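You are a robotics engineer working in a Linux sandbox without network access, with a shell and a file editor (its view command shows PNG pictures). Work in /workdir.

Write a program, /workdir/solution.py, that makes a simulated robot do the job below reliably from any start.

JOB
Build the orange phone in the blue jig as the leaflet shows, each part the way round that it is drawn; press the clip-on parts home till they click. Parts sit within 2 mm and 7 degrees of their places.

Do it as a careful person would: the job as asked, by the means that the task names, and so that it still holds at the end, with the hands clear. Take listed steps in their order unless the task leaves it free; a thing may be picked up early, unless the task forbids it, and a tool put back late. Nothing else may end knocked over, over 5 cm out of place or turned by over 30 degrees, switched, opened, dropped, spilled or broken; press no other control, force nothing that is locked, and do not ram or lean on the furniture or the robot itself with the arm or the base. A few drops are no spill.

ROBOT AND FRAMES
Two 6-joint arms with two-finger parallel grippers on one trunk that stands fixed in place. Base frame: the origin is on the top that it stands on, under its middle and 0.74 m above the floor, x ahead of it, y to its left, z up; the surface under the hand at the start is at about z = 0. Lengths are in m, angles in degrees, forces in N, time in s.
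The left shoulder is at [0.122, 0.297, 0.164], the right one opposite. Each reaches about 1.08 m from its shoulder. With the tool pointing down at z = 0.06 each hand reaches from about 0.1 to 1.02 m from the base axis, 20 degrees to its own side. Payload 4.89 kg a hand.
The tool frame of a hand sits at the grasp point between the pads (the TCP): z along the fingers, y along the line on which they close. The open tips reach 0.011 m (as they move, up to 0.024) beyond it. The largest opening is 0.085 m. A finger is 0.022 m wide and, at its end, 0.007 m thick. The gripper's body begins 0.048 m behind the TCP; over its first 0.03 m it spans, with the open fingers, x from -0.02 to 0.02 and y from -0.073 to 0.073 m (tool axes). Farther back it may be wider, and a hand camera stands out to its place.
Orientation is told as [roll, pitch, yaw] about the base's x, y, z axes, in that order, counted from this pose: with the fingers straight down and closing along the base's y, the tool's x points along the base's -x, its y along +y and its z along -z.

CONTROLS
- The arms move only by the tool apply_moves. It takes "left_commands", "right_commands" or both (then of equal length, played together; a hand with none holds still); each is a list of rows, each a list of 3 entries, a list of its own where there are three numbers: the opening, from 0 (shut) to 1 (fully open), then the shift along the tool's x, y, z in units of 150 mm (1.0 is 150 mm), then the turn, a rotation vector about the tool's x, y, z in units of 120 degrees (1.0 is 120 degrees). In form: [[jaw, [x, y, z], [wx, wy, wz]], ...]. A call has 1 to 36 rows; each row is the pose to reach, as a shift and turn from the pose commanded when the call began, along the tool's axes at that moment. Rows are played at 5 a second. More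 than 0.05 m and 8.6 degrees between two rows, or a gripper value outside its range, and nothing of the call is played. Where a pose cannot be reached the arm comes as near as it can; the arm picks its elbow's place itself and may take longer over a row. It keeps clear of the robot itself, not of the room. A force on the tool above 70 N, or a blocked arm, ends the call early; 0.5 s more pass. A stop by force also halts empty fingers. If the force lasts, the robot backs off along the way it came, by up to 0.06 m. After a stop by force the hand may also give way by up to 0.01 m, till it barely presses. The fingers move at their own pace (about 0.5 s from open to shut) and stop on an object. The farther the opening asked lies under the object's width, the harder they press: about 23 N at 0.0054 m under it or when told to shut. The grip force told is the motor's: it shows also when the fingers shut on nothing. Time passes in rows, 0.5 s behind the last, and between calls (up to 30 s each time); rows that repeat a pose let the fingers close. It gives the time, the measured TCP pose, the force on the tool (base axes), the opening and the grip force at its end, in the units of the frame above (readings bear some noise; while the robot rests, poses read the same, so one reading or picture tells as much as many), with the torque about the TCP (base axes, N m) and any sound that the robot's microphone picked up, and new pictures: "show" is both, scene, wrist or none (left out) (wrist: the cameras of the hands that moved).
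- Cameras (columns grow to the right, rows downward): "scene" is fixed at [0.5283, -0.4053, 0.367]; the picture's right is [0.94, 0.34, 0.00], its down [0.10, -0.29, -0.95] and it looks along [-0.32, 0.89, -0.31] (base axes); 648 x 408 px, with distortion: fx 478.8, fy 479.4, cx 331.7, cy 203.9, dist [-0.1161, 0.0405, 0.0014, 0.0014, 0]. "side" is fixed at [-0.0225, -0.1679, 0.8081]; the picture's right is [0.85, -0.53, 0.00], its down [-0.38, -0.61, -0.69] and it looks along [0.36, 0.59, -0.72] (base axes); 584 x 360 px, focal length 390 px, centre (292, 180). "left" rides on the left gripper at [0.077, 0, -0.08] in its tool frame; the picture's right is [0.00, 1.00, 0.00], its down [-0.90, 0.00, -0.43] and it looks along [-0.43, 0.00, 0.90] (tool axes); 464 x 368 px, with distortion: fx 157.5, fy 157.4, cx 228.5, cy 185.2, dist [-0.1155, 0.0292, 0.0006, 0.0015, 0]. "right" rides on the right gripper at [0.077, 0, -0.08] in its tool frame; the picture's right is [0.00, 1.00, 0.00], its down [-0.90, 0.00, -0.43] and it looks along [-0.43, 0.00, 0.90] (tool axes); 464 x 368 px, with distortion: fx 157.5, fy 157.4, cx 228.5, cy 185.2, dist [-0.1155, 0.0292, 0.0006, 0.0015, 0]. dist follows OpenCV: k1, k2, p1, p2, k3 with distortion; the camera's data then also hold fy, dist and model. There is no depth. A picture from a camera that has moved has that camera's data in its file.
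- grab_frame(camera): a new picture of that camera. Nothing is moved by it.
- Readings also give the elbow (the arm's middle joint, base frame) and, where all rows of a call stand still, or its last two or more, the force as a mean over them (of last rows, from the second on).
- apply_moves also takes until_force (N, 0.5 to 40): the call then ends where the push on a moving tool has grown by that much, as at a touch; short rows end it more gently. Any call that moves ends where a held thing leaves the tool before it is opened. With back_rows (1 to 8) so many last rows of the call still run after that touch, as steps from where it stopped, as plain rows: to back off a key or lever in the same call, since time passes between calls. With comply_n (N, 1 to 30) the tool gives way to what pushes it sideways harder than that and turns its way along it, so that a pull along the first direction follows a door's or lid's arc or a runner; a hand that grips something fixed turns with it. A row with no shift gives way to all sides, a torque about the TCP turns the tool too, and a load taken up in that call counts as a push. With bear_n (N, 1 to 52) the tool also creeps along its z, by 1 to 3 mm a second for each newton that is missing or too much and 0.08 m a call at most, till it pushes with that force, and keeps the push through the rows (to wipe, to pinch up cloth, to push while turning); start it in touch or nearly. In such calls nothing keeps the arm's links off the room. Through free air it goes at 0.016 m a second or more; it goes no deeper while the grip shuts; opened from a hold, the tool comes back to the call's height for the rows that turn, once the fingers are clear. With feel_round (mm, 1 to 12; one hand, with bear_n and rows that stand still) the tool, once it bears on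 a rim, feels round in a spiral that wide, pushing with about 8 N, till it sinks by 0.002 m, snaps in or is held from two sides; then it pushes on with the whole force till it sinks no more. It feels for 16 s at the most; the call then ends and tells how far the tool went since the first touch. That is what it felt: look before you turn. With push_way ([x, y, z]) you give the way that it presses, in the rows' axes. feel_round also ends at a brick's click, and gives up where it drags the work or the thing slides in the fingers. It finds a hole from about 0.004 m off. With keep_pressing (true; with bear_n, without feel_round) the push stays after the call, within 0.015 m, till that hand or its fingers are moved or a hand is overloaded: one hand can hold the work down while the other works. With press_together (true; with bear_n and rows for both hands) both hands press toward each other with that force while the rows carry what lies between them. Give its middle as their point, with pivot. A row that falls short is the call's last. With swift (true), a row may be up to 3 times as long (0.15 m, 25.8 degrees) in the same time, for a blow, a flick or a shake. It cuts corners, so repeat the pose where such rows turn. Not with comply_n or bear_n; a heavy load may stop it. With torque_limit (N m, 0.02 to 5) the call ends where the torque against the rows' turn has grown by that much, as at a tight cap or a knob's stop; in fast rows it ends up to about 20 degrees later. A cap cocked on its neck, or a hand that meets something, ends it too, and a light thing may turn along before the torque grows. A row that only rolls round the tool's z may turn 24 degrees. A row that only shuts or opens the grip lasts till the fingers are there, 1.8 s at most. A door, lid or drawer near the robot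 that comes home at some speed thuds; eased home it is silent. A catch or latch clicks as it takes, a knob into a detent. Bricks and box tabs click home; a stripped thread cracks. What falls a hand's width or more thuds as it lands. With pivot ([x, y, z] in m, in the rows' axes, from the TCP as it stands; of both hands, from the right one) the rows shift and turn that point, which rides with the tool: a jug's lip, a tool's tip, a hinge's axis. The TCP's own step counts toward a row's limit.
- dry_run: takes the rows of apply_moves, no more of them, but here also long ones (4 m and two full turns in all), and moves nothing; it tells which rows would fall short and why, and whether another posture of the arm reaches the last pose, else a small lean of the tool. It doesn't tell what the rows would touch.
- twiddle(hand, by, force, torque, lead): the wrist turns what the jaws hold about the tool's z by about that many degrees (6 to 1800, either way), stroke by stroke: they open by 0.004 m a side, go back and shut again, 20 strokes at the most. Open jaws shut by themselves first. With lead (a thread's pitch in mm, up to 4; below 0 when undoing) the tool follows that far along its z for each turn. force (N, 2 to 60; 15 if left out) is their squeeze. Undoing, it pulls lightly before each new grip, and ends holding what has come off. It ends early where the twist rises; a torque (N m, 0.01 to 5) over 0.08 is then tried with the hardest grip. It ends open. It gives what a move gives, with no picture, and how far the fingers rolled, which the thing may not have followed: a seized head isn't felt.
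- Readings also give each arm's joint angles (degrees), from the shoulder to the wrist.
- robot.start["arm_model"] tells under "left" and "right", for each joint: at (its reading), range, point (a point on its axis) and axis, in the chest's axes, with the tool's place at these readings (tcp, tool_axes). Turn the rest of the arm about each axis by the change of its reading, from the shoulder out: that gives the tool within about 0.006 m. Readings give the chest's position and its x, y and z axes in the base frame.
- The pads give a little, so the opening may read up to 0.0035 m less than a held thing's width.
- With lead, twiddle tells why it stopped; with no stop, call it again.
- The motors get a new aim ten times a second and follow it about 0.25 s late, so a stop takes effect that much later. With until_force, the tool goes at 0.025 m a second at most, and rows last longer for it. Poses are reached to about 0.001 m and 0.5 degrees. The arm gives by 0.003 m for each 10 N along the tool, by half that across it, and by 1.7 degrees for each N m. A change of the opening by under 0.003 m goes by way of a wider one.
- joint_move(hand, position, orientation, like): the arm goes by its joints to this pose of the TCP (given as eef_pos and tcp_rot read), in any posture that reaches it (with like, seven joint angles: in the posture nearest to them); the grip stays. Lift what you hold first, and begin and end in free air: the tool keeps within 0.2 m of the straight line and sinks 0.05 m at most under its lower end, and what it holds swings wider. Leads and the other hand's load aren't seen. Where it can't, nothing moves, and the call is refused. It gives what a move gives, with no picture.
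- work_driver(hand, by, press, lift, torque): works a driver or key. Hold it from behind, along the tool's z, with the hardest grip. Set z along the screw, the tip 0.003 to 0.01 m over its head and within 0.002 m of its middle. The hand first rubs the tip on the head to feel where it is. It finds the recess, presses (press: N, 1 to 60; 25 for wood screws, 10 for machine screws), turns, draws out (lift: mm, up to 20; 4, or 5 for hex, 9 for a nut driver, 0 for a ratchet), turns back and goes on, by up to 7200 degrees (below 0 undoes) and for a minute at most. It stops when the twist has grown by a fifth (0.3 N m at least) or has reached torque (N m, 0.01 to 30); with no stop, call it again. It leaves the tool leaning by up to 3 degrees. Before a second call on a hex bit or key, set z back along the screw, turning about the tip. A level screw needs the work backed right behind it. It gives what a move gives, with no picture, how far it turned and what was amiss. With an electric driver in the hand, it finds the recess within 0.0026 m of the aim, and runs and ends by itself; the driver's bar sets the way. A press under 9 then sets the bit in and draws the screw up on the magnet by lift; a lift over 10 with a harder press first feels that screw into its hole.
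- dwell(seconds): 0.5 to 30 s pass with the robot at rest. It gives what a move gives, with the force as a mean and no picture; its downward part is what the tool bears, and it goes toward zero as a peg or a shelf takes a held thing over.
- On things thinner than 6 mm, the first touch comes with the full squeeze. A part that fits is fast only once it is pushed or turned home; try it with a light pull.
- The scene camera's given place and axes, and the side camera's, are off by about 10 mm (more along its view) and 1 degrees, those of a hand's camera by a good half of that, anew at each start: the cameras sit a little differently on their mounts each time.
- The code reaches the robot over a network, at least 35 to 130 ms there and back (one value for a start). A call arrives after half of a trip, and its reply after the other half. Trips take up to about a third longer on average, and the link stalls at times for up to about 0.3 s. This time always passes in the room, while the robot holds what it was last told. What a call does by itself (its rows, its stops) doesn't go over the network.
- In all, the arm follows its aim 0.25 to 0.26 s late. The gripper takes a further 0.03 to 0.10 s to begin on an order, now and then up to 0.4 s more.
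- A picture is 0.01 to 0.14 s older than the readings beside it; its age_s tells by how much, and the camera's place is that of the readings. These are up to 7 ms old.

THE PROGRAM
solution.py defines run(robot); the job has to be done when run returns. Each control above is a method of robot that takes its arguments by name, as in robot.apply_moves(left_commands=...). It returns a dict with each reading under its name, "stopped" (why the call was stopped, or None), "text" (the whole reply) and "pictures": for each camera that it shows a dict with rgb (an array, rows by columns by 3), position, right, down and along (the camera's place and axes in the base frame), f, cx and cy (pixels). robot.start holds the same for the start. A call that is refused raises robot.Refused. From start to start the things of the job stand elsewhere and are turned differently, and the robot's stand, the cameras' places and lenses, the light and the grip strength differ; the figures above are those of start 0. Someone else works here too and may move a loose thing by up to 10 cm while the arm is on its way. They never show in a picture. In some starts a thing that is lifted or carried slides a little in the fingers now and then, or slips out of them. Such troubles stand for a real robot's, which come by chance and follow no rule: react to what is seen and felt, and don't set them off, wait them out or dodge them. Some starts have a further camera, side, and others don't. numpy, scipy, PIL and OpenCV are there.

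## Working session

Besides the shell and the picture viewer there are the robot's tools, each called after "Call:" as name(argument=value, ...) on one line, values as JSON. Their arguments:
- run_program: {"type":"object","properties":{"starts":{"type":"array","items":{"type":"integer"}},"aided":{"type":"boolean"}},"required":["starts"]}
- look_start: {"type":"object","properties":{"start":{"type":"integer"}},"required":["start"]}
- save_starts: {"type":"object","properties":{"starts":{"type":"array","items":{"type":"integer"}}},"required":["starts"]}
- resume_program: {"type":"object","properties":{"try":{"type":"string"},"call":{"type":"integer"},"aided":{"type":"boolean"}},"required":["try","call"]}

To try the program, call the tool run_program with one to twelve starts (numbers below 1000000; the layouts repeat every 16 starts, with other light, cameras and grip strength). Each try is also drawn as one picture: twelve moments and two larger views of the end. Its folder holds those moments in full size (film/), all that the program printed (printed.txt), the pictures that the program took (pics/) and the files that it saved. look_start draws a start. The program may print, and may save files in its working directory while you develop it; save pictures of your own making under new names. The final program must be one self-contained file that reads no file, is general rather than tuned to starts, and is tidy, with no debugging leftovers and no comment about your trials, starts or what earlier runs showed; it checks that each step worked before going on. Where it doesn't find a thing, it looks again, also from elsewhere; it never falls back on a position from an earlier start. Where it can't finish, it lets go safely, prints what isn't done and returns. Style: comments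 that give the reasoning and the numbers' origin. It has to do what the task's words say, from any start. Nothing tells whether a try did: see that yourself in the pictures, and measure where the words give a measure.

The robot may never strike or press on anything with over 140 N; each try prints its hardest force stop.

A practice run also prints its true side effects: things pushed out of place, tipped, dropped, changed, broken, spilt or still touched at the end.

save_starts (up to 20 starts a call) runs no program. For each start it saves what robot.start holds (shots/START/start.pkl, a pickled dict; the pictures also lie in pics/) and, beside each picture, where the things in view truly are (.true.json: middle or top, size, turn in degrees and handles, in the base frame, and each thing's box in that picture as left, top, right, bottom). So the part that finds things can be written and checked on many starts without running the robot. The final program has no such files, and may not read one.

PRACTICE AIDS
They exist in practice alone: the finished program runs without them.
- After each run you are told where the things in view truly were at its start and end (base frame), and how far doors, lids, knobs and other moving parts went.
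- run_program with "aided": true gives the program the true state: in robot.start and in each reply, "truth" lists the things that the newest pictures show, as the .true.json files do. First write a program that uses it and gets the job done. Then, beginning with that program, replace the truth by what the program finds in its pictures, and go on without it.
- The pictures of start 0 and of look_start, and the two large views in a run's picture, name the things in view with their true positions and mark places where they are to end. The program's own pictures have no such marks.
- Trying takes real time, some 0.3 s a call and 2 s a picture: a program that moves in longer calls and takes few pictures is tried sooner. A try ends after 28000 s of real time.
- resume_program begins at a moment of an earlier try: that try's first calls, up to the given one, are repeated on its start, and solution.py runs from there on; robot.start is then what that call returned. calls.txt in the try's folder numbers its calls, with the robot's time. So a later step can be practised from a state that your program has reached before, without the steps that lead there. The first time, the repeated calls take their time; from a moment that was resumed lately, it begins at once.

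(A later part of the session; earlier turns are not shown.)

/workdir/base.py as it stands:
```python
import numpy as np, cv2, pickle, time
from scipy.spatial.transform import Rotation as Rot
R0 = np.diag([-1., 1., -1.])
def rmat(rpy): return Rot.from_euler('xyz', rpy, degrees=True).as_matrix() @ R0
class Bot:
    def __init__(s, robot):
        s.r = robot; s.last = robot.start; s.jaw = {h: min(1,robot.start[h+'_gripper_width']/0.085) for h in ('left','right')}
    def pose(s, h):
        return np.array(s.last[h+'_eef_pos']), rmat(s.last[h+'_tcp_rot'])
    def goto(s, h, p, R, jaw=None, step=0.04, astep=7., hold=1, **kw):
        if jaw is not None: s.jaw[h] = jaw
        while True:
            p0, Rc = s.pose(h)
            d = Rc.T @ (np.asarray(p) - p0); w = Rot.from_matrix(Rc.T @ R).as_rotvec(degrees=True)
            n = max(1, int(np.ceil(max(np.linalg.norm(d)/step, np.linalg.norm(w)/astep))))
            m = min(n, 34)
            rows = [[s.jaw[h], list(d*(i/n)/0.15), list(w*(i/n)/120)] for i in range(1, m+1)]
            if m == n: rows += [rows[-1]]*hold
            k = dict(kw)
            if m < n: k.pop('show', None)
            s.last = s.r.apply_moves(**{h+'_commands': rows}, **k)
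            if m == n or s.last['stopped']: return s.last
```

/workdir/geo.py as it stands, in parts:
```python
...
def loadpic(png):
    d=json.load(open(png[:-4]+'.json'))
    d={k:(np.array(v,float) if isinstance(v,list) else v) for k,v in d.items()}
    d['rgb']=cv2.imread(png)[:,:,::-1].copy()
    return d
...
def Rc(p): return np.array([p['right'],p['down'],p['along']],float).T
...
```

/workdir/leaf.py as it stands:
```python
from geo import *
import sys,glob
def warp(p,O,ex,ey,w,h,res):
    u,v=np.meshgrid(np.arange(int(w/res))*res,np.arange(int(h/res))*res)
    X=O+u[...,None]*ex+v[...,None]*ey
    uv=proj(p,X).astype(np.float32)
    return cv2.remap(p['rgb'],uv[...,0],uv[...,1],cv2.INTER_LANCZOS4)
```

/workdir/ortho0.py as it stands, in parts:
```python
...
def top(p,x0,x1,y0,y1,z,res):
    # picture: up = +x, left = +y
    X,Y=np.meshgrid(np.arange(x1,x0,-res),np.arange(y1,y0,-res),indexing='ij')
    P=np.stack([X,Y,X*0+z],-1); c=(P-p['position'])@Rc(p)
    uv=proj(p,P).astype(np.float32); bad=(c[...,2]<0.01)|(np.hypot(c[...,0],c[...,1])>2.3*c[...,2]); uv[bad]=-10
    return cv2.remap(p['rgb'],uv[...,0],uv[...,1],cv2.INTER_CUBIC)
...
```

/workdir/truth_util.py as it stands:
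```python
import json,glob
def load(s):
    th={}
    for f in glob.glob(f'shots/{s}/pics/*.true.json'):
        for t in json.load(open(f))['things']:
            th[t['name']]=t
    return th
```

View /workdir/v/a.png

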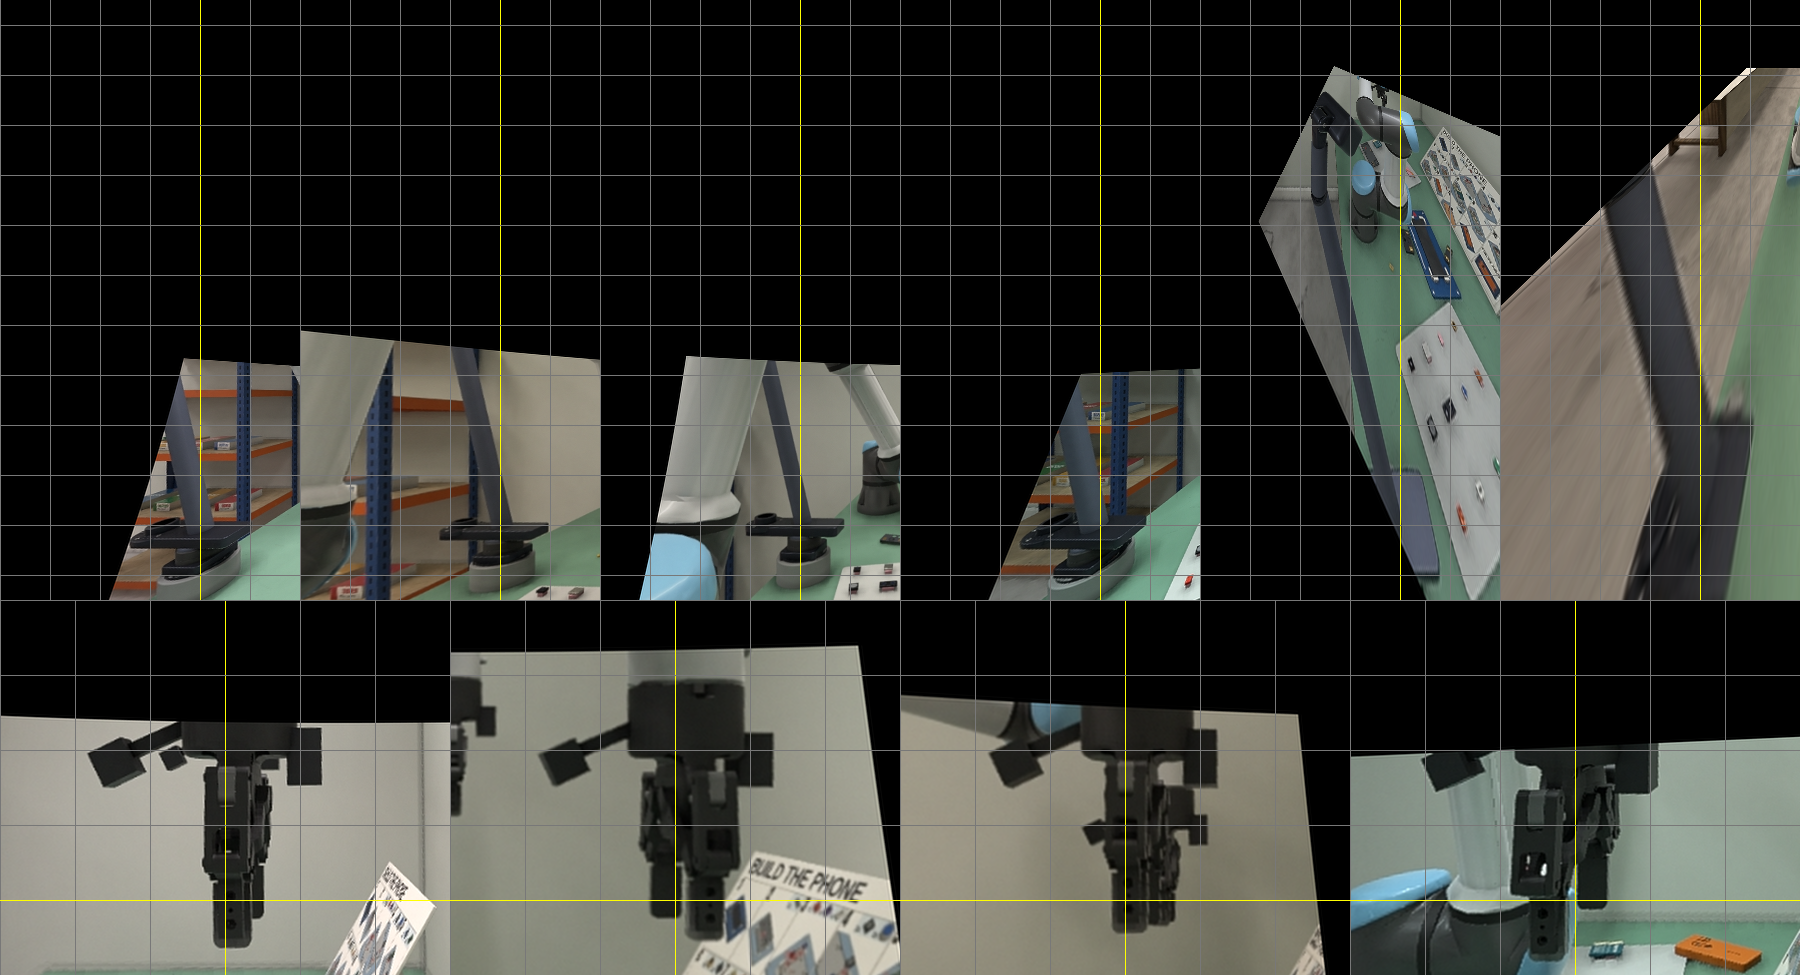

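```bash
mkdir -p /workdir/src; cd /workdir/src; cat > 00_head.py <<'E'
import cv2
import numpy as np
from scipy.optimize import least_squares
from scipy.spatial.transform import Rotation

MM = 0.001


class Trouble(Exception):
    """A step did not work out; the message says what was seen or felt."""


def wrap(angle, period=360.0):
    """The angle (degrees) brought into -period/2 .. period/2."""
    return (angle + period / 2) % period - period / 2


def turn_z(angle):
    c, s = np.cos(np.radians(angle)), np.sin(np.radians(angle))
    return np.array([[c, -s, 0], [s, c, 0], [0, 0, 1.0]])


def turn_by(vector):
    """Rotation matrix of a rotation vector in degrees."""
    return cv2.Rodrigues(np.radians(np.asarray(vector, float)))[0]


def turn_of(matrix):
    """Rotation vector in degrees of a rotation matrix."""
    return Rotation.from_matrix(matrix).as_rotvec(degrees=True)


def yaw_of(matrix):
    return np.degrees(np.arctan2(matrix[1, 0], matrix[0, 0]))


def unit(vector):
    return vector / np.linalg.norm(vector, axis=-1, keepdims=True)


class Frame:
    """A rigid placement: origin p (m) and axes R (columns)."""

    def __init__(self, p=(0, 0, 0), R=None):
        self.p = np.array(p, float)
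        self.R = np.eye(3) if R is None else np.array(R, float)

    def __matmul__(self, other):
        return Frame(self.p + self.R @ other.p, self.R @ other.R)

    def __call__(self, points):
        return np.asarray(points, float) @ self.R.T + self.p

    def inverse(self):
        return Frame(-self.R.T @ self.p, self.R.T)

    def shifted(self, by):
        return Frame(self.p + by, self.R)

    @property
    def yaw(self):
        return yaw_of(self.R)

    @property
    def tilt(self):
        return np.degrees(np.arccos(min(1.0, abs(self.R[2, 2]))))


E
cat > 40_kin.py <<'E'
# ----------------------------------------------------------------------------------------------
# The arms' geometry, and paths that keep them clear of the room and of each other
# ----------------------------------------------------------------------------------------------
# Link sizes are those of robot.start["arm_model"]; the right arm mirrors the left one in y.
SHOULDER = np.array([0.06, 0.42, 0.164])
UPPER_ARM, FOREARM, WRIST_LINK, TOOL_LENGTH = 0.425, 0.392, 0.100, 0.242
UPPER_OFFSET, FOREARM_OFFSET, TOOL_OFFSET = 0.138, 0.007, 0.134
SIDE = {"left": 1.0, "right": -1.0}
OTHER = {"left": "right", "right": "left"}
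DOWN = np.diag([-1.0, 1.0, -1.0])                 # the tool's axes at roll = pitch = yaw = 0
CAMERA_ON_TOOL = np.array([0.077, 0.0, -0.08])
MARGIN = 0.008                                    # least gap between the arm's hull and anything else

# Balls (x, y, z, radius; tool axes) that cover gripper, linkage, camera and the box behind it.
GRIPPER_BALLS = np.array([
    [0, 0, -0.135, 0.042], [0, 0, -0.10, 0.042], [0, 0, -0.065, 0.033],
    [0, 0.04, -0.08, 0.027], [0, -0.04, -0.08, 0.027],
    [0.08, 0, -0.092, 0.022], [0.055, 0, -0.105, 0.015], [-0.052, 0, -0.095, 0.025]])


def chain(points, radius, count):
    """Balls along the straight line between two points."""
    a, b = np.array(points, float)
    return [[*(a + t * (b - a)), radius] for t in np.linspace(0, 1, count)]


# The mast between the arms as the fixed cameras show it: foot, plate, leaning pole and head.
MAST_BALLS = np.array(
    chain([(0, 0, 0.02), (0, 0, 0.06)], 0.055, 2) + chain([(-0.10, 0, 0.095), (0.072, 0, 0.095)], 0.028, 8)
    + chain([(0, 0, 0.11), (-0.16, 0, 0.75)], 0.024, 22) + chain([(-0.16, 0, 0.78), (-0.16, 0, 0.9)], 0.025, 4)
    + chain([(-0.13, -0.11, 0.9), (-0.13, 0.11, 0.9)], 0.06, 5))


def tool_frame(p, yaw, lean=(0, 0, 0)):
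    """The tool at p pointing down with this yaw, then leaned by a rotation vector in its own axes."""
    return Frame(p, turn_z(yaw) @ DOWN @ turn_by(lean))


def posture(side, tools, opening=0.085):
    """Inverse kinematics of one arm, elbow up, for a list of tool frames.

    Returns the balls that cover the arm (poses x balls x 4), how many degrees are left to the
    nearest joint limit (below 0: out of reach), and heading and roll of the first and last joint.
    """
    mirror = np.array([1.0, SIDE[side], 1.0])
    p = np.array([t.p for t in tools]) * mirror
    R = np.array([t.R for t in tools]) * mirror[:, None] * mirror
    axis = R[:, :, 2]
    wrist = p - TOOL_LENGTH * axis
    out = wrist[:, :2] - SHOULDER[:2]
    distance = np.linalg.norm(out, axis=1)
    heading = np.arctan2(out[:, 1], out[:, 0]) + np.arcsin(np.minimum(1, TOOL_OFFSET / distance))
    ahead = np.stack([np.cos(heading), np.sin(heading), 0 * heading], 1)
    outward = np.stack([-np.sin(heading), np.cos(heading), 0 * heading], 1)
    link = unit(np.cross(axis, outward))
    hub = wrist - WRIST_LINK * link
    reach, rise = np.sum((hub - SHOULDER) * ahead, 1), hub[:, 2] - SHOULDER[2]
    cosine = (reach ** 2 + rise ** 2 - UPPER_ARM ** 2 - FOREARM ** 2) / (2 * UPPER_ARM * FOREARM)
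    bend = np.arccos(np.clip(cosine, -1, 1))
    lift = np.arctan2(reach, rise) - np.arctan2(FOREARM * np.sin(bend), UPPER_ARM + FOREARM * np.cos(bend))
    roll = np.degrees(np.arctan2(np.sum(axis * np.cross(link, R[:, :, 0]), 1), -np.sum(link * R[:, :, 0], 1)))
    # The elbow's range is 2..164 degrees; under 12 the arm is too near to being stretched out.
    slack = np.min([np.degrees(bend) - 12, 163 - np.degrees(bend), 174 - abs(roll),
                    165 - abs(np.degrees(heading)), 1000 * (distance - TOOL_OFFSET - 0.02)], 0)

    elbow = SHOULDER + UPPER_ARM * (np.sin(lift)[:, None] * ahead + np.cos(lift)[:, None] * [0, 0, 1])
    shoulder = SHOULDER + 0 * p
    fore = hub + (TOOL_OFFSET - FOREARM_OFFSET) * outward
    tubes = [(shoulder - [0, 0, 0.13], shoulder + [0, 0, 0.01], 0.068, 3),
             (shoulder - 0.07 * outward, shoulder - 0.158 * outward, 0.062, 3),
             (shoulder - UPPER_OFFSET * outward, elbow - UPPER_OFFSET * outward, 0.054, 11),
             (elbow - 0.158 * outward, elbow, 0.062, 4),
             (elbow - FOREARM_OFFSET * outward, fore, 0.044, 11),
             (fore + 0.02 * outward, hub, 0.044, 5),
             (hub - 0.02 * link, wrist, 0.044, 4),
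             (wrist - 0.02 * axis, wrist + 0.08 * axis, 0.044, 4)]
    balls = [np.c_[a + t * (b - a), np.full(len(p), r)] for a, b, r, n in tubes for t in np.linspace(0, 1, n)]
    # The linkage spans 0.073 m a side when open and about 0.055 m when shut.
    finger, knuckle = opening / 2 + 0.005, 0.033 + 0.2 * opening
    fingers = [[0, s * y, z, r] for s in (1, -1)
               for y, z, r in ((finger, 0.005, 0.013), (finger + 0.006, -0.022, 0.018), (knuckle, -0.052, 0.023))]
    for ball in np.vstack([GRIPPER_BALLS, fingers]):
        balls.append(np.c_[p + R @ ball[:3], np.full(len(p), ball[3])])
    return np.stack(balls, 1) * [*mirror, 1], slack, np.degrees(heading), roll


OWN_TRUNK, OWN_HAND = slice(0, 17), slice(37, None)     # balls of base to upper arm; of wrist and hand


def ball_gap(a, b):
    """Least gap between two sets of balls, for each pose of the first."""
    gaps = np.linalg.norm(a[..., :, None, :3] - b[..., None, :, :3], axis=-1)
    return (gaps - a[..., :, None, 3] - b[..., None, :, 3]).min((-1, -2))


class Room:
    """What stands in the arms' way: convex solids, each a list of planes (outward normal, offset)."""

    def __init__(self):
        self.solids = {}

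    def put(self, name, frame, planes):
        normals = unit(np.array([n for n, _ in planes], float)) @ frame.R.T
        points = frame([point for _, point in planes])
        self.solids[name] = (normals, np.sum(normals * points, 1))

    def gap(self, balls):
        gap = np.minimum(ball_gap(balls[:, 3:], MAST_BALLS), ball_gap(balls[:, OWN_HAND], balls[:, OWN_TRUNK]))
        moving = balls[:, 3:]
        for normals, offsets in self.solids.values():
            outside = (moving[..., :3] @ normals.T - offsets).max(-1) - moving[..., 3]
            gap = np.minimum(gap, outside.min(1))
        return gap


def blend(side, start, goal, swing):
    """Tool frames from start to goal, at most 0.01 m and 2 degrees apart.

    The tool goes straight, or with swing in an arc round the shoulder. It turns the way that keeps
    the last joint within its range.
    """
    _, _, heading, roll = posture(side, [start, goal])
    yaw = SIDE[side] * (heading + roll)
    leans = [turn_of(tool_frame(t.p, y).R.T @ t.R) for t, y in zip((start, goal), yaw)]
    centre = SHOULDER[:2] * [1, SIDE[side]]
    ends = [complex(*(t.p[:2] - centre)) for t in (start, goal)]
    sweep = np.angle(ends[1] / ends[0])
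    length = np.linalg.norm(goal.p - start.p) + swing * 0.5 * abs(sweep) * max(map(abs, ends))
    turn = abs(yaw[1] - yaw[0]) + np.linalg.norm(leans[1] - leans[0])
    frames = []
    for t in np.linspace(0, 1, 2 + int(max(length / 0.01, turn / 2))):
        p = start.p + t * (goal.p - start.p)
        if swing:
            z = ends[0] * np.exp(1j * sweep * t) * (1 + t * (abs(ends[1] / ends[0]) - 1))
            p[:2] = centre + [z.real, z.imag]
        frames.append(tool_frame(p, yaw[0] + t * (yaw[1] - yaw[0]), leans[0] + t * (leans[1] - leans[0])))
    return frames


def polar_tool(side, heading, reach, z, roll=0.0):
    """The upright tool for a heading of the first joint, a reach along it and a roll of the last."""
    c, s = np.cos(np.radians(heading)), np.sin(np.radians(heading))
    x, y = SHOULDER[0] + reach * c + TOOL_OFFSET * s, SHOULDER[1] + reach * s - TOOL_OFFSET * c
    return tool_frame([x, SIDE[side] * y, z], SIDE[side] * (heading + roll))


def clearance(room, side, tools, opening, other=None):
    """For each tool frame the arm's least gap to the room and the other arm; -1 where out of reach."""
    balls, slack, _, _ = posture(side, tools, opening)
    gap = room.gap(balls)
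    if other is not None:
        gap = np.minimum(gap, ball_gap(balls[:, 3:], other) - 0.01)
    return np.where(slack < 0, -1.0, gap)


def find_path(room, side, start, goal, opening, other):
    """A clear path as a list of tool frames, or None. It may be as tight as its own ends are."""
    ends = clearance(room, side, [start, goal], opening, other)
    if ends[1] < MARGIN / 2:
        return None

    def leg(a, b):
        for swing in (False, True):
            frames = blend(side, a, b, swing)
            checked = frames[::-2]
            # Away from its ends the path keeps 0.02 m, since the arm lags and cuts corners.
            needed = np.min([np.full(len(checked), 0.02)] + [
                gap - 0.002 + 0.1 * np.linalg.norm([f.p - end.p for f in checked], axis=1)
                for gap, end in zip(np.maximum(ends, -0.05), (start, goal))], 0)
            if np.all(clearance(room, side, checked, opening, other) >= needed):
                return frames
        return None

    direct = leg(start, goal)
    if direct:
        return direct
    _, _, heading, roll = posture(side, [start, goal])
    low = min(start.p[2], goal.p[2])
    stops = [polar_tool(side, h, r, z, q)
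             for h in np.linspace(heading.min() - 15, heading.max() + 15, 7) for r in (0.25, 0.35, 0.45, 0.55, 0.65)
             for z in (low, low + 0.1, 0.35, 0.5) for q in {roll[0], roll[1], roll.mean()}]
    stops += [end.shifted([dx, 0, dz]) for end in (start, goal) for dx in (0, -0.08) for dz in (0.05, 0.15, 0.3)]
    stops = [s for s, gap in zip(stops, clearance(room, side, stops, opening, other)) if gap > 0.02]
    stops.sort(key=lambda s: np.linalg.norm(s.p - start.p) + np.linalg.norm(s.p - goal.p))
    outward, inward = [], []
    for stop in stops[:80]:
        first, last = leg(start, stop), leg(stop, goal)
        if first and last:
            return first + last[1:]
        outward += [first] * bool(first)
        inward += [last] * bool(last)
    for first in outward[::max(1, len(outward) // 8)]:
        for last in inward[::max(1, len(inward) // 8)]:
            middle = leg(first[-1], last[0])
            if middle:
                return first + middle[1:] + last[1:]
    return None


E
cd ..; cat > lib.py <<'E'
import glob
for _f in sorted(glob.glob('/workdir/src/[0-9]*.py')): exec(compile(open(_f).read(),_f,'exec'))
import pickle,json,sys,time
np.set_printoptions(suppress=True,linewidth=200,precision=4)
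E
python3 -c "
from lib import *
from base import rmat
L=pickle.load(open('runs/005_start9/log.pkl','rb'))
for t,h,r in L[:9]:
  for h in ('right','left')[:1+(t=='cal' and r is L[0][2])]:
    T=Frame(r[h+'_eef_pos'],rmat(r[h+'_tcp_rot']))
    b,s,hd,ro=posture(h,[T]); print(h,r[h+'_joint angles'],hd,ro,s,r[h+'_elbow'],b.shape,b[0,20,:3],Room().gap(b))
"

```

```text
right [32.0, 6.8, 0.0, 121.8, 128.6, 90.0, 32.0] [-31.9967] [31.9967] [41.1487] [0.0999, -0.3872, 0.5876] (1, 59, 4) [ 0.1027 -0.3934  0.586 ] [0.1882]
left [-0.5, -12.7, 0.0, 90.3, 77.6, 90.0, -0.5] [0.4556] [-0.4556] [72.662] [-0.0317, 0.4118, 0.5802] (1, 59, 4) [-0.0335  0.4193  0.5786] [0.1715]
right [36.9, 9.1, 0.0, 119.5, 128.4, 89.9, -23.1] [-36.8565] [-23.1436] [43.423] [0.1085, -0.3769, 0.581] (1, 59, 4) [ 0.1137 -0.3798  0.5837] [0.1942]
right [40.6, 5.6, 0.0, 123.9, 129.5, 90.2, -79.4] [-40.5566] [-79.4433] [39.1369] [0.0864, -0.3865, 0.5867] (1, 59, 4) [ 0.0915 -0.393   0.587 ] [0.1556]
right [39.9, 1.2, 0.0, 128.4, 129.6, 90.2, -125.0] [-39.9238] [-124.9761] [34.6307] [0.0621, -0.4106, 0.5911] (1, 59, 4) [ 0.0667 -0.4144  0.5889] [0.1447]
right [26.4, -1.2, 0.0, 135.0, 142.8, 72.0, -62.3] [-26.4444] [-62.269] [28.0322] [0.0469, -0.4198, 0.5896] (1, 59, 4) [ 0.0518 -0.4241  0.5889] [0.1602]
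right [26.9, 14.1, 0.0, 112.9, 113.8, 83.2, 26.1] [-26.9295] [26.1619] [50.1102] [0.1484, -0.3677, 0.5745] (1, 59, 4) [ 0.1524 -0.3731  0.5762] [0.1811]
right [28.6, 1.1, 0.0, 128.4, 129.4, 89.8, 88.6] [-28.5726] [88.5726] [34.6] [0.062, -0.4093, 0.5903] (1, 59, 4) [ 0.0671 -0.4161  0.5889] [0.1833]
right [13.3, -7.1, 0.0, 144.5, 142.0, 70.8, 104.0] [-13.3766] [104.0026] [18.5195] [0.009, -0.4238, 0.5863] (1, 59, 4) [ 0.0094 -0.432   0.5858] [0.1108]
right [32.0, -3.3, 0.0, 133.0, 130.0, 89.9, 152.0] [-31.9601] [152.0607] [21.9393] [0.0322, -0.4262, 0.5889] (1, 59, 4) [ 0.0388 -0.4332  0.5883] [0.1622]
```

```bash
cd /workdir; python3 -c "
from ortho0 import *
rows=[]
for s in (0,7,14,15,12):
    r=[]
    for c in ('left','right','scene','side'):
        im=top(loadpic(f'shots/{s}/pics/000_{c}.png'),-0.1,0.85,-0.7,1.15,0.0,0.004)[:237,:462].copy()
        cv2.putText(im,f'{s} {c}',(3,15),0,0.5,(255,255,0)); r.append(im)
    rows.append(np.hstack(r))
cv2.imwrite('v/a.png',np.vstack(rows)[:,:,::-1])
"
```

```text
(no output)
```

View /workdir/v/a.png

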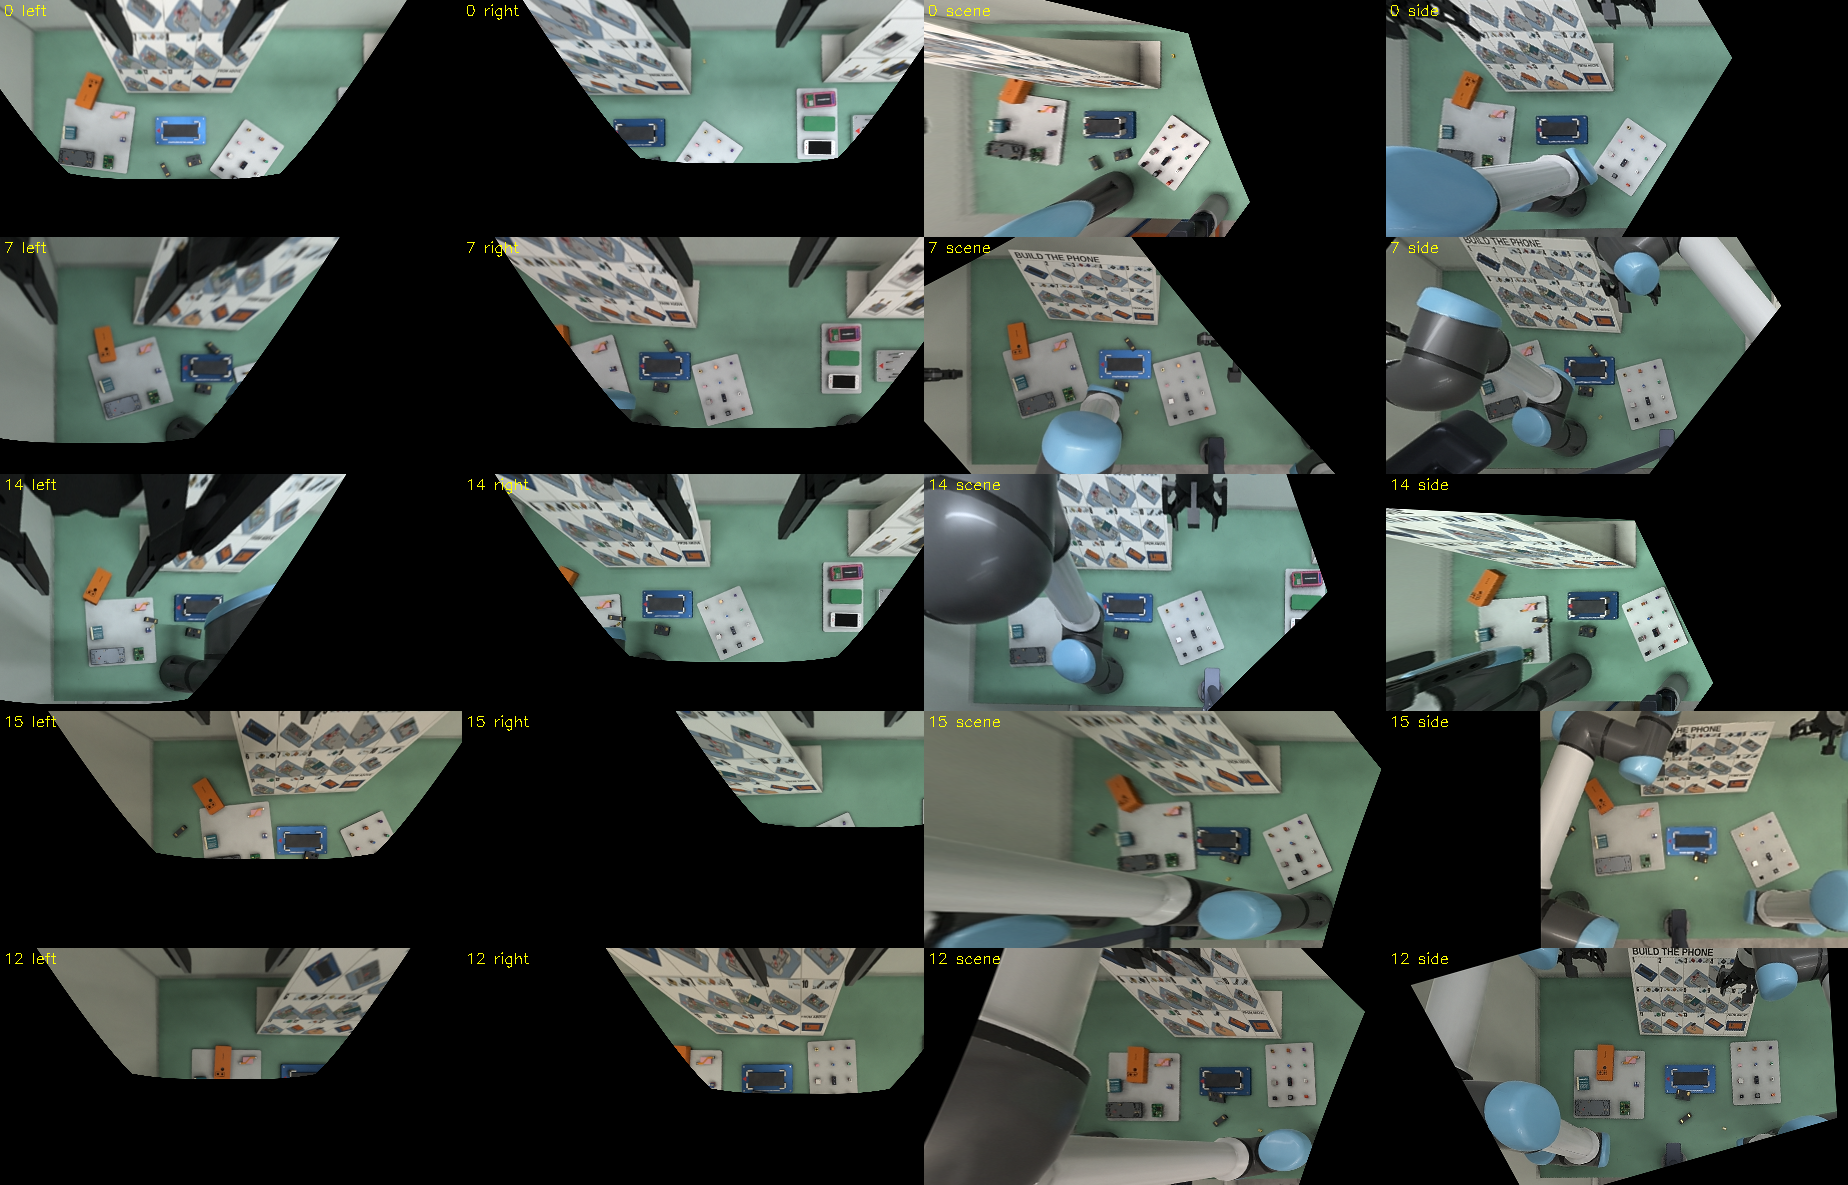

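```bash
cd /workdir; python3 -c "
from lib import *
from base import rmat
from geo import Rc
def rel(r,h):
    p=r['pictures'][h]; R=rmat(r[h+'_tcp_rot']); 
    return (R.T@(p['position']-r[h+'_eef_pos'])*1000).round(1), turn_of((R.T@Rc(p))@np.array([[0,-.9025,-.4307],[1,0,0],[0,-.4307,.9025]]).T).round(2)
for t,h,r in pickle.load(open('runs/005_start9/log.pkl','rb')): print(t,r['right_eef_pos'],r['right_tcp_rot'],*rel(r,h))
for s in range(16):
    r=pickle.load(open(f'shots/{s}/start.pkl','rb')); print(s,*rel(r,'left'),*rel(r,'right'),[ (r['pictures'][h]['cx'],r['pictures'][h]['cy'],r['pictures'][h]['dist'][0]) for h in('left','right')])
"

```

```text
cal [0.3761, -0.0645, 0.0992] [0.0, 0.0, 0.0] [ 77.4  -0.1 -79.5] [-0.03 -0.02 -0.02]
cal [0.3573, -0.0289, 0.0965] [0.2, 0.1, 60.0] [ 76.8   0.3 -79.6] [ 0.05  0.02 -0.04]
cal [0.3105, -0.0298, 0.0958] [0.0, 0.1, 120.0] [ 76.7   0.3 -79.5] [ 0.1   0.07 -0.07]
cal [0.2899, -0.0541, 0.0974] [0.1, 0.2, 164.9] [ 76.7   0.4 -79.2] [ 0.03  0.06 -0.03]
cal [0.3332, -0.0512, 0.1061] [0.2, -20.0, 90.1] [ 77.5   0.4 -79.4] [ 0.05 -0.03 -0.02]
cal [0.3958, -0.0673, 0.0834] [0.1, 14.8, 0.0] [ 76.9  -0.4 -79.2] [-0.04  0.   -0.07]
cal [0.3561, -0.1052, 0.0976] [0.0, 0.2, -60.0] [ 77.   -0.5 -79.6] [-0.02 -0.01 -0.01]
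cal [0.3323, -0.1357, 0.077] [-0.2, 19.7, -89.9] [ 76.5  -0.5 -79.6] [-0.07  0.08 -0.01]
cal [0.3096, -0.1054, 0.0967] [0.0, 0.4, -120.1] [ 76.7  -0.3 -79.7] [-0.06  0.05 -0.07]
jig [0.4108, -0.121, 0.0477] [0.1, 0.2, 0.1] [ 77.3  -0.  -79.4] [-0.05  0.03 -0.05]
jig [0.4109, -0.0664, 0.046] [0.0, -0.2, 0.1] [ 77.7  -0.4 -79.4] [-0.02 -0.03 -0.03]
jig [0.4093, -0.0161, 0.0478] [-0.3, 0.1, -0.3] [ 77.5  -0.4 -79.5] [-0.06  0.01 -0.07]
tray [0.3459, -0.2507, 0.0465] [0.1, -0.1, 0.3] [ 77.1  -0.2 -79.5] [-0.05 -0.01 -0.02]
tray [0.3479, -0.3137, 0.0436] [0.1, -0.1, -0.2] [ 77.3  -0.2 -79.5] [-0.06 -0.01 -0.02]
tray [0.4135, -0.315, 0.041] [0.1, 0.1, -0.2] [ 77.5  -0.  -79.7] [ 0.01 -0.   -0.01]
tray [0.4091, -0.2521, 0.0475] [-0.2, 0.1, 0.2] [ 77.2  -0.4 -79.5] [ 0.01 -0.05 -0.02]
tray [0.4872, -0.246, 0.0483] [0.1, 0.0, 0.2] [ 77.4  -0.1 -79.6] [-0.05 -0.05 -0.04]
tray [0.4891, -0.3153, 0.0445] [0.1, 0.0, -0.3] [ 77.5  -0.3 -79.4] [-0.01 -0.04 -0.02]
0 [ 76.1   0.6 -79.2] [ 0.01  0.16 -0.09] [ 77.   -0.1 -79.6] [-0.    0.16 -0.07] [(228.5, 185.2, np.float64(-0.1155)), (228.5, 185.2, np.float64(-0.1155))]
1 [ 76.2   0.8 -79.1] [-0.06 -0.01  0.07] [ 77.4   0.  -79.5] [-0.07  0.02  0.07] [(228.5, 185.2, np.float64(-0.1155)), (228.5, 185.2, np.float64(-0.1155))]
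2 [ 77.4   0.9 -79.2] [-0.    0.01 -0.05] [ 76.5  -0.5 -79.3] [-0.03  0.01 -0.06] [(228.5, 185.2, np.float64(-0.1155)), (228.5, 185.2, np.float64(-0.1155))]
3 [ 77.7  -1.4 -78.9] [-0.02 -0.04  0.04] [ 76.6   0.6 -79.7] [-0.03 -0.02  0.05] [(228.5, 185.2, np.float64(-0.1155)), (228.5, 185.2, np.float64(-0.1155))]
4 [ 76.1  -1.1 -79.2] [0.   0.13 0.03] [ 77.3   0.5 -79.4] [0.02 0.14 0.01] [(228.5, 185.2, np.float64(-0.1155)), (228.5, 185.2, np.float64(-0.1155))]
5 [ 76.5   0.8 -79. ] [-0.01  0.01 -0.  ] [ 77.2  -0.5 -79.4] [-0.02  0.01 -0.01] [(228.5, 185.2, np.float64(-0.1155)), (228.5, 185.2, np.float64(-0.1155))]
6 [ 76.9   0.8 -79.4] [-0.04 -0.03  0.03] [ 77.   -0.5 -79.6] [-0.04 -0.02  0.03] [(228.5, 185.2, np.float64(-0.1155)), (228.5, 185.2, np.float64(-0.1155))]
7 [ 76.    0.1 -79.1] [0.1  0.01 0.03] [ 77.3   0.2 -79.8] [ 0.04 -0.01  0.06] [(228.5, 185.2, np.float64(-0.1155)), (228.5, 185.2, np.float64(-0.1155))]
8 [ 77.3   1.  -78.9] [-0.03 -0.01  0.02] [ 76.4  -0.2 -79.4] [-0.02 -0.01  0.02] [(228.5, 185.2, np.float64(-0.1155)), (228.5, 185.2, np.float64(-0.1155))]
9 [ 76.    0.7 -78.9] [-0.02  0.01 -0.01] [ 77.5  -0.6 -79.4] [-0.04 -0.02 -0.01] [(228.5, 185.2, np.float64(-0.1155)), (228.5, 185.2, np.float64(-0.1155))]
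10 [ 75.8   0.2 -79.1] [-0.01 -0.02  0.06] [ 77.7   0.  -79.5] [-0.01 -0.03  0.07] [(228.5, 185.2, np.float64(-0.1155)), (228.5, 185.2, np.float64(-0.1155))]
11 [ 76.6   1.2 -79.3] [ 0.03 -0.04  0.03] [ 77.4   0.  -79.1] [-0.   -0.05  0.05] [(228.5, 185.2, np.float64(-0.1155)), (228.5, 185.2, np.float64(-0.1155))]
12 [ 78.1  -0.6 -79. ] [-0.07  0.06  0.04] [ 76.3   0.2 -79.6] [-0.09  0.06  0.05] [(228.5, 185.2, np.float64(-0.1155)), (228.5, 185.2, np.float64(-0.1155))]
13 [ 77.2  -0.4 -79.2] [ 0.01 -0.01  0.1 ] [ 76.5   0.2 -79.6] [-0.01  0.01  0.08] [(228.5, 185.2, np.float64(-0.1155)), (228.5, 185.2, np.float64(-0.1155))]
14 [ 80.3  -0.8 -78. ] [-0.02  0.05 -0.  ] [ 76.3   0.1 -79.3] [-0.03 -0.01  0.  ] [(228.5, 185.2, np.float64(-0.1155)), (228.5, 185.2, np.float64(-0.1155))]
15 [ 77.8   0.1 -79.4] [-0.02  0.09 -0.02] [ 76.6  -0.1 -79.6] [-0.04  0.08 -0.04] [(228.5, 185.2, np.float64(-0.1155)), (228.5, 185.2, np.float64(-0.1155))]
```

```bash
cd /workdir/src; cat > 10_view.py <<'E'
# ----------------------------------------------------------------------------------------------
# Pictures
# ----------------------------------------------------------------------------------------------
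class Mount:
    """Where a camera truly sits, relative to the place that its pictures state."""

    def __init__(self):
        self.error = Frame()
        self.known = False


class View:
    """One picture with its camera. Pictures of a hand's camera also know the tool and its opening."""

    def __init__(self, picture, mount, side=None, opening=0.085):
        self.image = np.asarray(picture["rgb"], np.float32)
        self.focal = np.array([picture["f"], picture.get("fy", picture["f"])])
        self.centre = np.array([picture["cx"], picture["cy"]])
        self.distortion = np.array(picture.get("dist", np.zeros(5)), float)
        u, _, vt = np.linalg.svd(np.array([picture["right"], picture["down"], picture["along"]]).T)
        self.stated = Frame(picture["position"], u @ vt)
        self.mount, self.side, self.opening = mount, side, opening
        self.tool = self.stated @ STATED_CAMERA.inverse() if side else None
        self._free = None

    @property
    def camera(self):
        return self.stated @ self.mount.error

    def project(self, points, camera=None):
        """Pixels of points in the base frame; far off the picture for points outside the lens's field."""
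        camera = camera or self.camera
        local = (points - camera.p) @ camera.R
        x, y = np.moveaxis(local[..., :2] / np.maximum(local[..., 2:], 1e-4), -1, 0)
        k1, k2, p1, p2, k3 = self.distortion
        r2 = np.minimum(x * x + y * y, 7.0)
        gain = 1 + r2 * (k1 + r2 * (k2 + r2 * k3))
        bent = np.stack([x * gain + 2 * p1 * x * y + p2 * (r2 + 2 * np.minimum(x * x, 7.0)),
                         y * gain + 2 * p2 * x * y + p1 * (r2 + 2 * np.minimum(y * y, 7.0))], -1)
        return np.clip(bent * self.focal + self.centre, -2000, 2000)

    @property
    def free(self):
        """1 where the picture shows the scene, 0 where the own gripper may hide it."""
        if self._free is None:
            self._free = np.ones(self.image.shape[:2], np.uint8)
            for corners in gripper_boxes(self.opening) if self.side else []:
                outline = cv2.convexHull(self.project(self.tool(corners)).astype(np.float32))
                cv2.fillConvexPoly(self._free, outline.round().astype(np.int32), 0)
            # An uncalibrated camera may be 0.01 m off, which is 12 pixels at the fingers.
            rim = 5 if self.mount.known else 27
            self._free = cv2.erode(self._free, np.ones((rim, rim), np.uint8))
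        return self._free

    def plan(self, frame, size, step):
        """The picture as seen square-on to a frame's xy plane, and where it is valid.

        The result is centred on the frame; rows run along its x, columns along its y.
        """
        x, y = np.meshgrid(*[(np.arange(n) - (n - 1) / 2) * step for n in size], indexing="ij")
        pixels = self.project(frame(np.stack([x, y, 0 * x], -1))).astype(np.float32)
        image = cv2.remap(self.image, pixels, None, cv2.INTER_LINEAR, borderMode=cv2.BORDER_REPLICATE)
        return image, cv2.remap(self.free, pixels, None, cv2.INTER_NEAREST) > 0

    def grain(self, point):
        """The size in m of a pixel on a level surface at this point; large where it is not shown."""
        pixels = self.project(np.asarray(point) + [[0, 0, 0], [MM, 0, 0], [0, MM, 0]])
        column, row = pixels[0].round().astype(int)
        height, width = self.free.shape
        if not (3 <= row < height - 3 and 3 <= column < width - 3 and self.free[row, column]):
            return 1.0
        return MM / np.linalg.svd(pixels[1:] - pixels[0])[1][1]


# The hand camera as the task states it: its place on the tool, and its right, down and along.
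STATED_CAMERA = Frame([0.077, 0, -0.08], np.array([[0, 1, 0], [-0.9025, 0, -0.4307], [-0.4307, 0, 0.9025]]).T)


def fingertip(opening):
    """How far the tips reach beyond the TCP: the linkage swings them on an arc (measured by touch)."""
    return np.interp(opening, [0, 0.01, 0.017, 0.026, 0.034, 0.043, 0.051, 0.061, 0.069, 0.085],
                     [0.0238, 0.0243, 0.0241, 0.0237, 0.0231, 0.0221, 0.0208, 0.0186, 0.0163, 0.011])


def gripper_boxes(opening):
    """Corners (tool axes) of convex pieces that cover the fingers, their linkage and the body."""
    tip, pad = fingertip(opening), opening / 2
    pieces = [[(0.011, pad, pad + 0.008, tip), (0.011, pad, pad + 0.014, tip - 0.038)],
              [(0.016, pad - 0.002, pad + 0.03, tip - 0.036), (0.02, 0.0, 0.073, -0.06)]]
    boxes = [np.array([[sx * x, sy * y, z] for x, y0, y1, z in piece for y in (y0, y1) for sx in (1, -1)])
             for piece in pieces for sy in (1, -1)]
    return boxes + [np.array([[x, y, z] for x in (-0.02, 0.02) for y in (-0.04, 0.04) for z in (-0.048, -0.08)])]


E
cat > 50_rig.py <<'E'
# ----------------------------------------------------------------------------------------------
# Moving the hands
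# ----------------------------------------------------------------------------------------------
FULL_OPENING = 0.085


class Hand:
    """One arm with its gripper and camera. Lengths are in m and in the base frame."""

    def __init__(self, rig, side):
        self.rig, self.side = rig, side
        self.mount = Mount()
        self.jaw = min(rig.reply[side + "_gripper_width"], FULL_OPENING)      # the opening asked for
        self.bias = np.zeros(3)
        self.sounds = []

    def reading(self, name):
        return self.rig.reply[f"{self.side}_{name}"]

    @property
    def other(self):
        return self.rig.hands[OTHER[self.side]]

    @property
    def opening(self):
        return self.reading("gripper_width")

    @property
    def tool(self):
        turn = Rotation.from_euler("xyz", self.reading("tcp_rot"), degrees=True).as_matrix()
        return Frame(self.reading("eef_pos") + self.bias, turn @ DOWN)

    @property
    def force(self):
        return np.array(self.rig.reply.get(self.side + "_mean force", self.reading("force")))

    @property
    def balls(self):
        return posture(self.side, [self.tool], self.opening)[0][0]

    def take_in(self, picture):
        """The view of a picture taken at rest. Parts are measured by the camera's stated place, so the
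        TCP reading, which is up to some mm off that, is shifted to agree with it."""
        view = View(picture, self.mount, self.side, self.opening)
        miss = view.tool.p - self.tool.p
        self.bias += miss * (1.0 if np.linalg.norm(miss) > 0.6 * MM else 0.4)
        return view

    def look(self):
        self.rows([self.tool], show="wrist")
        return self.take_in(self.rig.reply["pictures"][self.side])

    def rows(self, tools, **options):
        """One call of apply_moves through these tool frames."""
        back = self.tool.inverse()
        steps = [back @ tool for tool in tools]
        rows = [[self.jaw / FULL_OPENING, np.round(s.p / 0.15, 7).tolist(), np.round(turn_of(s.R) / 120, 7).tolist()]
                for s in steps]
        self.rig.reply = self.rig.robot.apply_moves(**{self.side + "_commands": rows}, **options)
        self.sounds += [line for line in self.rig.reply["text"].lower().splitlines() if "sound" in line]
        return self.rig.reply["stopped"]

    def follow(self, path, speed=0.2):
        """Runs along a path from blend or find_path, easing in and out."""
        tools, last = [], path[0]
        for index, tool in enumerate(path[1:], 1):
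            # Path frames are 0.01 m and 2 degrees apart; rows may be 0.05 m and 8.6 degrees.
            limit = min(speed / 5, 0.015 * (1 + len(tools)), 0.01 + 0.005 * (len(path) - index))
            if (index == len(path) - 1 or np.linalg.norm(path[index + 1].p - last.p) > limit
                    or np.linalg.norm(turn_of(last.R.T @ path[index + 1].R)) > 7.2):
                tools.append(tool)
                last = tool
        while tools:
            stopped = self.rows(tools[:22])
            tools = tools[22:]
            if stopped:
                raise Trouble(f"the {self.side} arm was stopped on its way: {stopped}")
        if np.linalg.norm(self.tool.p - path[-1].p) > 0.01:
            raise Trouble(f"the {self.side} arm fell short of {path[-1].p.round(3)}")

    def room_for(self, tools, opening=None):
        """The least gap to the room over these tool frames, whatever the other arm does."""
        return clearance(self.rig.room, self.side, tools, self.opening if opening is None else opening).min()

    def path_to(self, goal):
        return find_path(self.rig.room, self.side, self.tool, goal, max(self.opening, self.jaw), self.other.balls)

    def go(self, goal, then=(), speed=0.2):
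        """Goes to a tool frame by a clear path. The other arm makes way for it, and for the frames to come."""
        opening = max(self.opening, self.jaw)
        wanted = [goal, *then]
        balls = posture(self.side, wanted, opening)[0]
        path = ball_gap(balls[:, 3:], self.other.balls).min() > 0.03 and self.path_to(goal)
        if not path:
            free_run = find_path(self.rig.room, self.side, self.tool, goal, opening, None)
            if not free_run:
                raise Trouble(f"no clear way for the {self.side} arm to {goal.p.round(3)}")
            self.other.make_way(posture(self.side, wanted + free_run[::-4], opening)[0])
            path = self.path_to(goal)
            if not path:
                raise Trouble(f"the {self.other.side} arm cannot make way for the other")
        self.follow(path, speed)

    def make_way(self, balls):
        """Parks this arm where it leaves most room for the other, whose balls over its coming poses are given."""
        roll = np.clip(posture(self.side, [self.tool])[3][0], -90, 90)
        parks = [polar_tool(self.side, heading, reach, z, roll) for heading in range(-105, 106, 15)
                 for reach in (0.22, 0.32, 0.45) for z in (0.3, 0.45, 0.62)]
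        parks = [p for p, gap in zip(parks, clearance(self.rig.room, self.side, parks, self.opening)) if gap > 0.025]
        gaps = np.array([ball_gap(balls[:, 3:], own).min() for own in posture(self.side, parks, self.opening)[0]])
        travel = np.linalg.norm([p.p - self.tool.p for p in parks], axis=1)
        for index in np.argsort(0.02 * travel - np.minimum(gaps, 0.12))[:12]:
            path = self.path_to(parks[index])
            if path:
                return self.follow(path)

    def set_jaw(self, opening):
        self.jaw = float(np.clip(opening, 0, FULL_OPENING))
        self.rows([self.tool])


class Rig:
    """The robot, its latest reply and what is known of the room."""

    def __init__(self, robot):
        self.robot, self.reply, self.room = robot, robot.start, Room()
        self.hands = {side: Hand(self, side) for side in SIDE}


E
cat > 20_room.py <<'E'
# ----------------------------------------------------------------------------------------------
# The room: walls and the leaflet, from where the green bench top ends
# ----------------------------------------------------------------------------------------------
def tint(image):
    """Colour without brightness: log of red and of blue over green."""
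    logs = np.log(image + 4.0)
    return logs[..., ::2] - logs[..., 1:2]


def bench_maps(views, frame, size, step):
    """Per cell of the bench plane: in how many views it is green, and in how many it shows at all."""
    green, seen = np.zeros(size, np.float32), np.zeros(size, np.float32)
    for view in views:
        image, valid = view.plan(frame, size, step)
        tints = tint(cv2.GaussianBlur(image, (0, 0), 0.7))
        likely = valid & (tints[..., 0] < -0.15) & (tints[..., 1] < -0.03)
        if likely.sum() > 200:
            bench = np.median(tints[likely], 0)
            green += valid & (np.linalg.norm(tints - bench, axis=-1) < 0.42 * np.linalg.norm(bench))
            seen += valid
    return green, seen


def survey_room(room, views, doubt):
    """Puts the side wall, the back wall and the leaflet into the room, each grown by doubt (m)."""
    step, size, middle = 0.004, (240, 560), np.array([0.42, 0.15, 0.0])
    green, seen = bench_maps(views, Frame(middle), size, step)
    x, y = [middle[i] + (np.arange(size[i]) - (size[i] - 1) / 2) * step for i in (0, 1)]
    bench = cv2.morphologyEx((green > 0).astype(np.uint8), cv2.MORPH_OPEN, np.ones((3, 3), np.uint8))
    # A wall stands where the rows or columns with bench in them end. The walls are square to the robot.
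    side_wall = y[bench.sum(0) > 10].max()
    back_wall = x[bench.sum(1) > 10].max()
    room.put("side wall", Frame([0, side_wall - doubt, 0]), [((0, -1, 0), (0, 0, 0))])
    room.put("back wall", Frame([back_wall - doubt, 0, 0]), [((-1, 0, 0), (0, 0, 0))])

    # The leaflet is an A3 sheet leaning back at 60 degrees on a foot 0.19 m deep. No view shows green
    # within that footprint, and some show green right round it.
    width, depth = 0.42, 0.19
    evidence = np.where(green > 0, 1.0, np.where(seen > 0, -1.0, 0.0)).astype(np.float32)
    u, v = np.meshgrid(np.arange(-12, 48) * step, np.arange(-66, 67) * step, indexing="ij")
    best = (-np.inf,)
    for yaw in np.arange(-10, 10.1, 0.5):
        a, b, _ = np.moveaxis(np.stack([u, v, 0 * u], -1) @ turn_z(yaw), -1, 0)
        outside = np.maximum(-a, abs(b) - width / 2)
        weights = np.where(outside < -0.016, -0.2, np.where(outside < 0.016, np.clip(outside / step, -1, 1), 0))
        scores = cv2.matchTemplate(evidence, (weights * (a < depth - 0.03)).astype(np.float32), cv2.TM_CCORR)
        scores[x[12:][:len(scores)] > back_wall - depth + 0.03] = -np.inf
        scores[x[12:][:len(scores)] < back_wall - depth - 0.12] = -np.inf
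        scores[:, y[66:][:scores.shape[1]] > side_wall - width / 2] = -np.inf
        scores[:, y[66:][:scores.shape[1]] < side_wall - 1.0] = -np.inf
        row, column = np.unravel_index(scores.argmax(), scores.shape)
        if scores[row, column] > best[0]:
            best = (scores[row, column], Frame([x[row + 12], y[column + 66], 0], turn_z(yaw)))
    leaflet = best[1]
    slope = [((-0.866, 0, 0.5), (-doubt, 0, 0)), ((0, 0, 1), (0, 0, 0.26 + doubt))]
    room.put("leaflet", leaflet, slope + [((0, s, 0), (0, s * (width / 2 + doubt), 0)) for s in (1, -1)])
    # Another job's leaflet stands farther right, over 0.5 m on.
    room.put("next leaflet", Frame(leaflet.p - [0.03, 0.65, 0]), slope + [((0, 1, 0), (0, 0, 0))])
    return side_wall, back_wall, leaflet


E
cd ..; python3 -c "
from lib import *
tiles=[]
for s in range(16):
    r=pickle.load(open(f'shots/{s}/start.pkl','rb'))
    V=[View(r['pictures'][h],Mount(),h) for h in('left','right')]
    t=time.time(); sw,bw,lf=survey_room(Room(),V,0.02); print(s,round(sw,3),round(bw,3),lf.p,round(lf.yaw,1),round(time.time()-t,2))
    g,se=bench_maps(V,Frame([0.42,0.15,0]),(240,560),0.004)
    im=np.zeros((240,560,3),np.uint8); im[se>0]=90; im[g>0]=(0,200,0)
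    P=lf([[0,-.21,0],[0,.21,0],[.19,.21,0],[.19,-.21,0]]); px=((P[:,:2]-[0.42,0.15])/0.004+[119.5,279.5])[:,::-1].round().astype(np.int32)
    cv2.polylines(im,[px],True,(0,0,255)); c=int((sw-0.15)/0.004+279.5); im[:,c]=(255,0,0); im[int((bw-.42)/.004+119.5)]=(255,0,0)
    tiles.append(im[::-1,::-1][:,:470])
cv2.imwrite('v/a.png',np.vstack([np.hstack(tiles[i:i+4]) for i in range(0,16,4)]))
"
```

```text
0 1.016 0.738 [0.478 0.444 0.   ] 0.5 0.13
1 0.688 0.75 [0.526 0.096 0.   ] 1.5 0.1
2 0.536 0.746 [ 0.53 -0.06  0.  ] -1.0 0.1
3 0.532 0.746 [ 0.526 -0.124  0.   ] -2.0 0.1
4 0.752 0.702 [0.47  0.152 0.   ] 1.0 0.1
5 0.74 0.694 [0.47  0.124 0.   ] -0.5 0.1
6 0.652 0.69 [0.474 0.128 0.   ] 0.5 0.1
7 0.928 0.738 [0.498 0.44  0.   ] -4.0 0.11
8 0.536 0.75 [ 0.522 -0.096  0.   ] -0.5 0.11
9 0.532 0.746 [ 0.522 -0.092  0.   ] 2.0 0.1
10 0.644 0.746 [0.514 0.048 0.   ] -0.5 0.1
11 0.54 0.738 [ 0.514 -0.084  0.   ] -0.5 0.1
12 0.516 0.738 [ 0.502 -0.08   0.   ] -0.5 0.1
13 0.772 0.75 [0.522 0.192 0.   ] 0.5 0.1
14 0.936 0.73 [0.478 0.368 0.   ] 0.5 0.1
15 0.536 0.742 [ 0.522 -0.084  0.   ] 3.0 0.1
```

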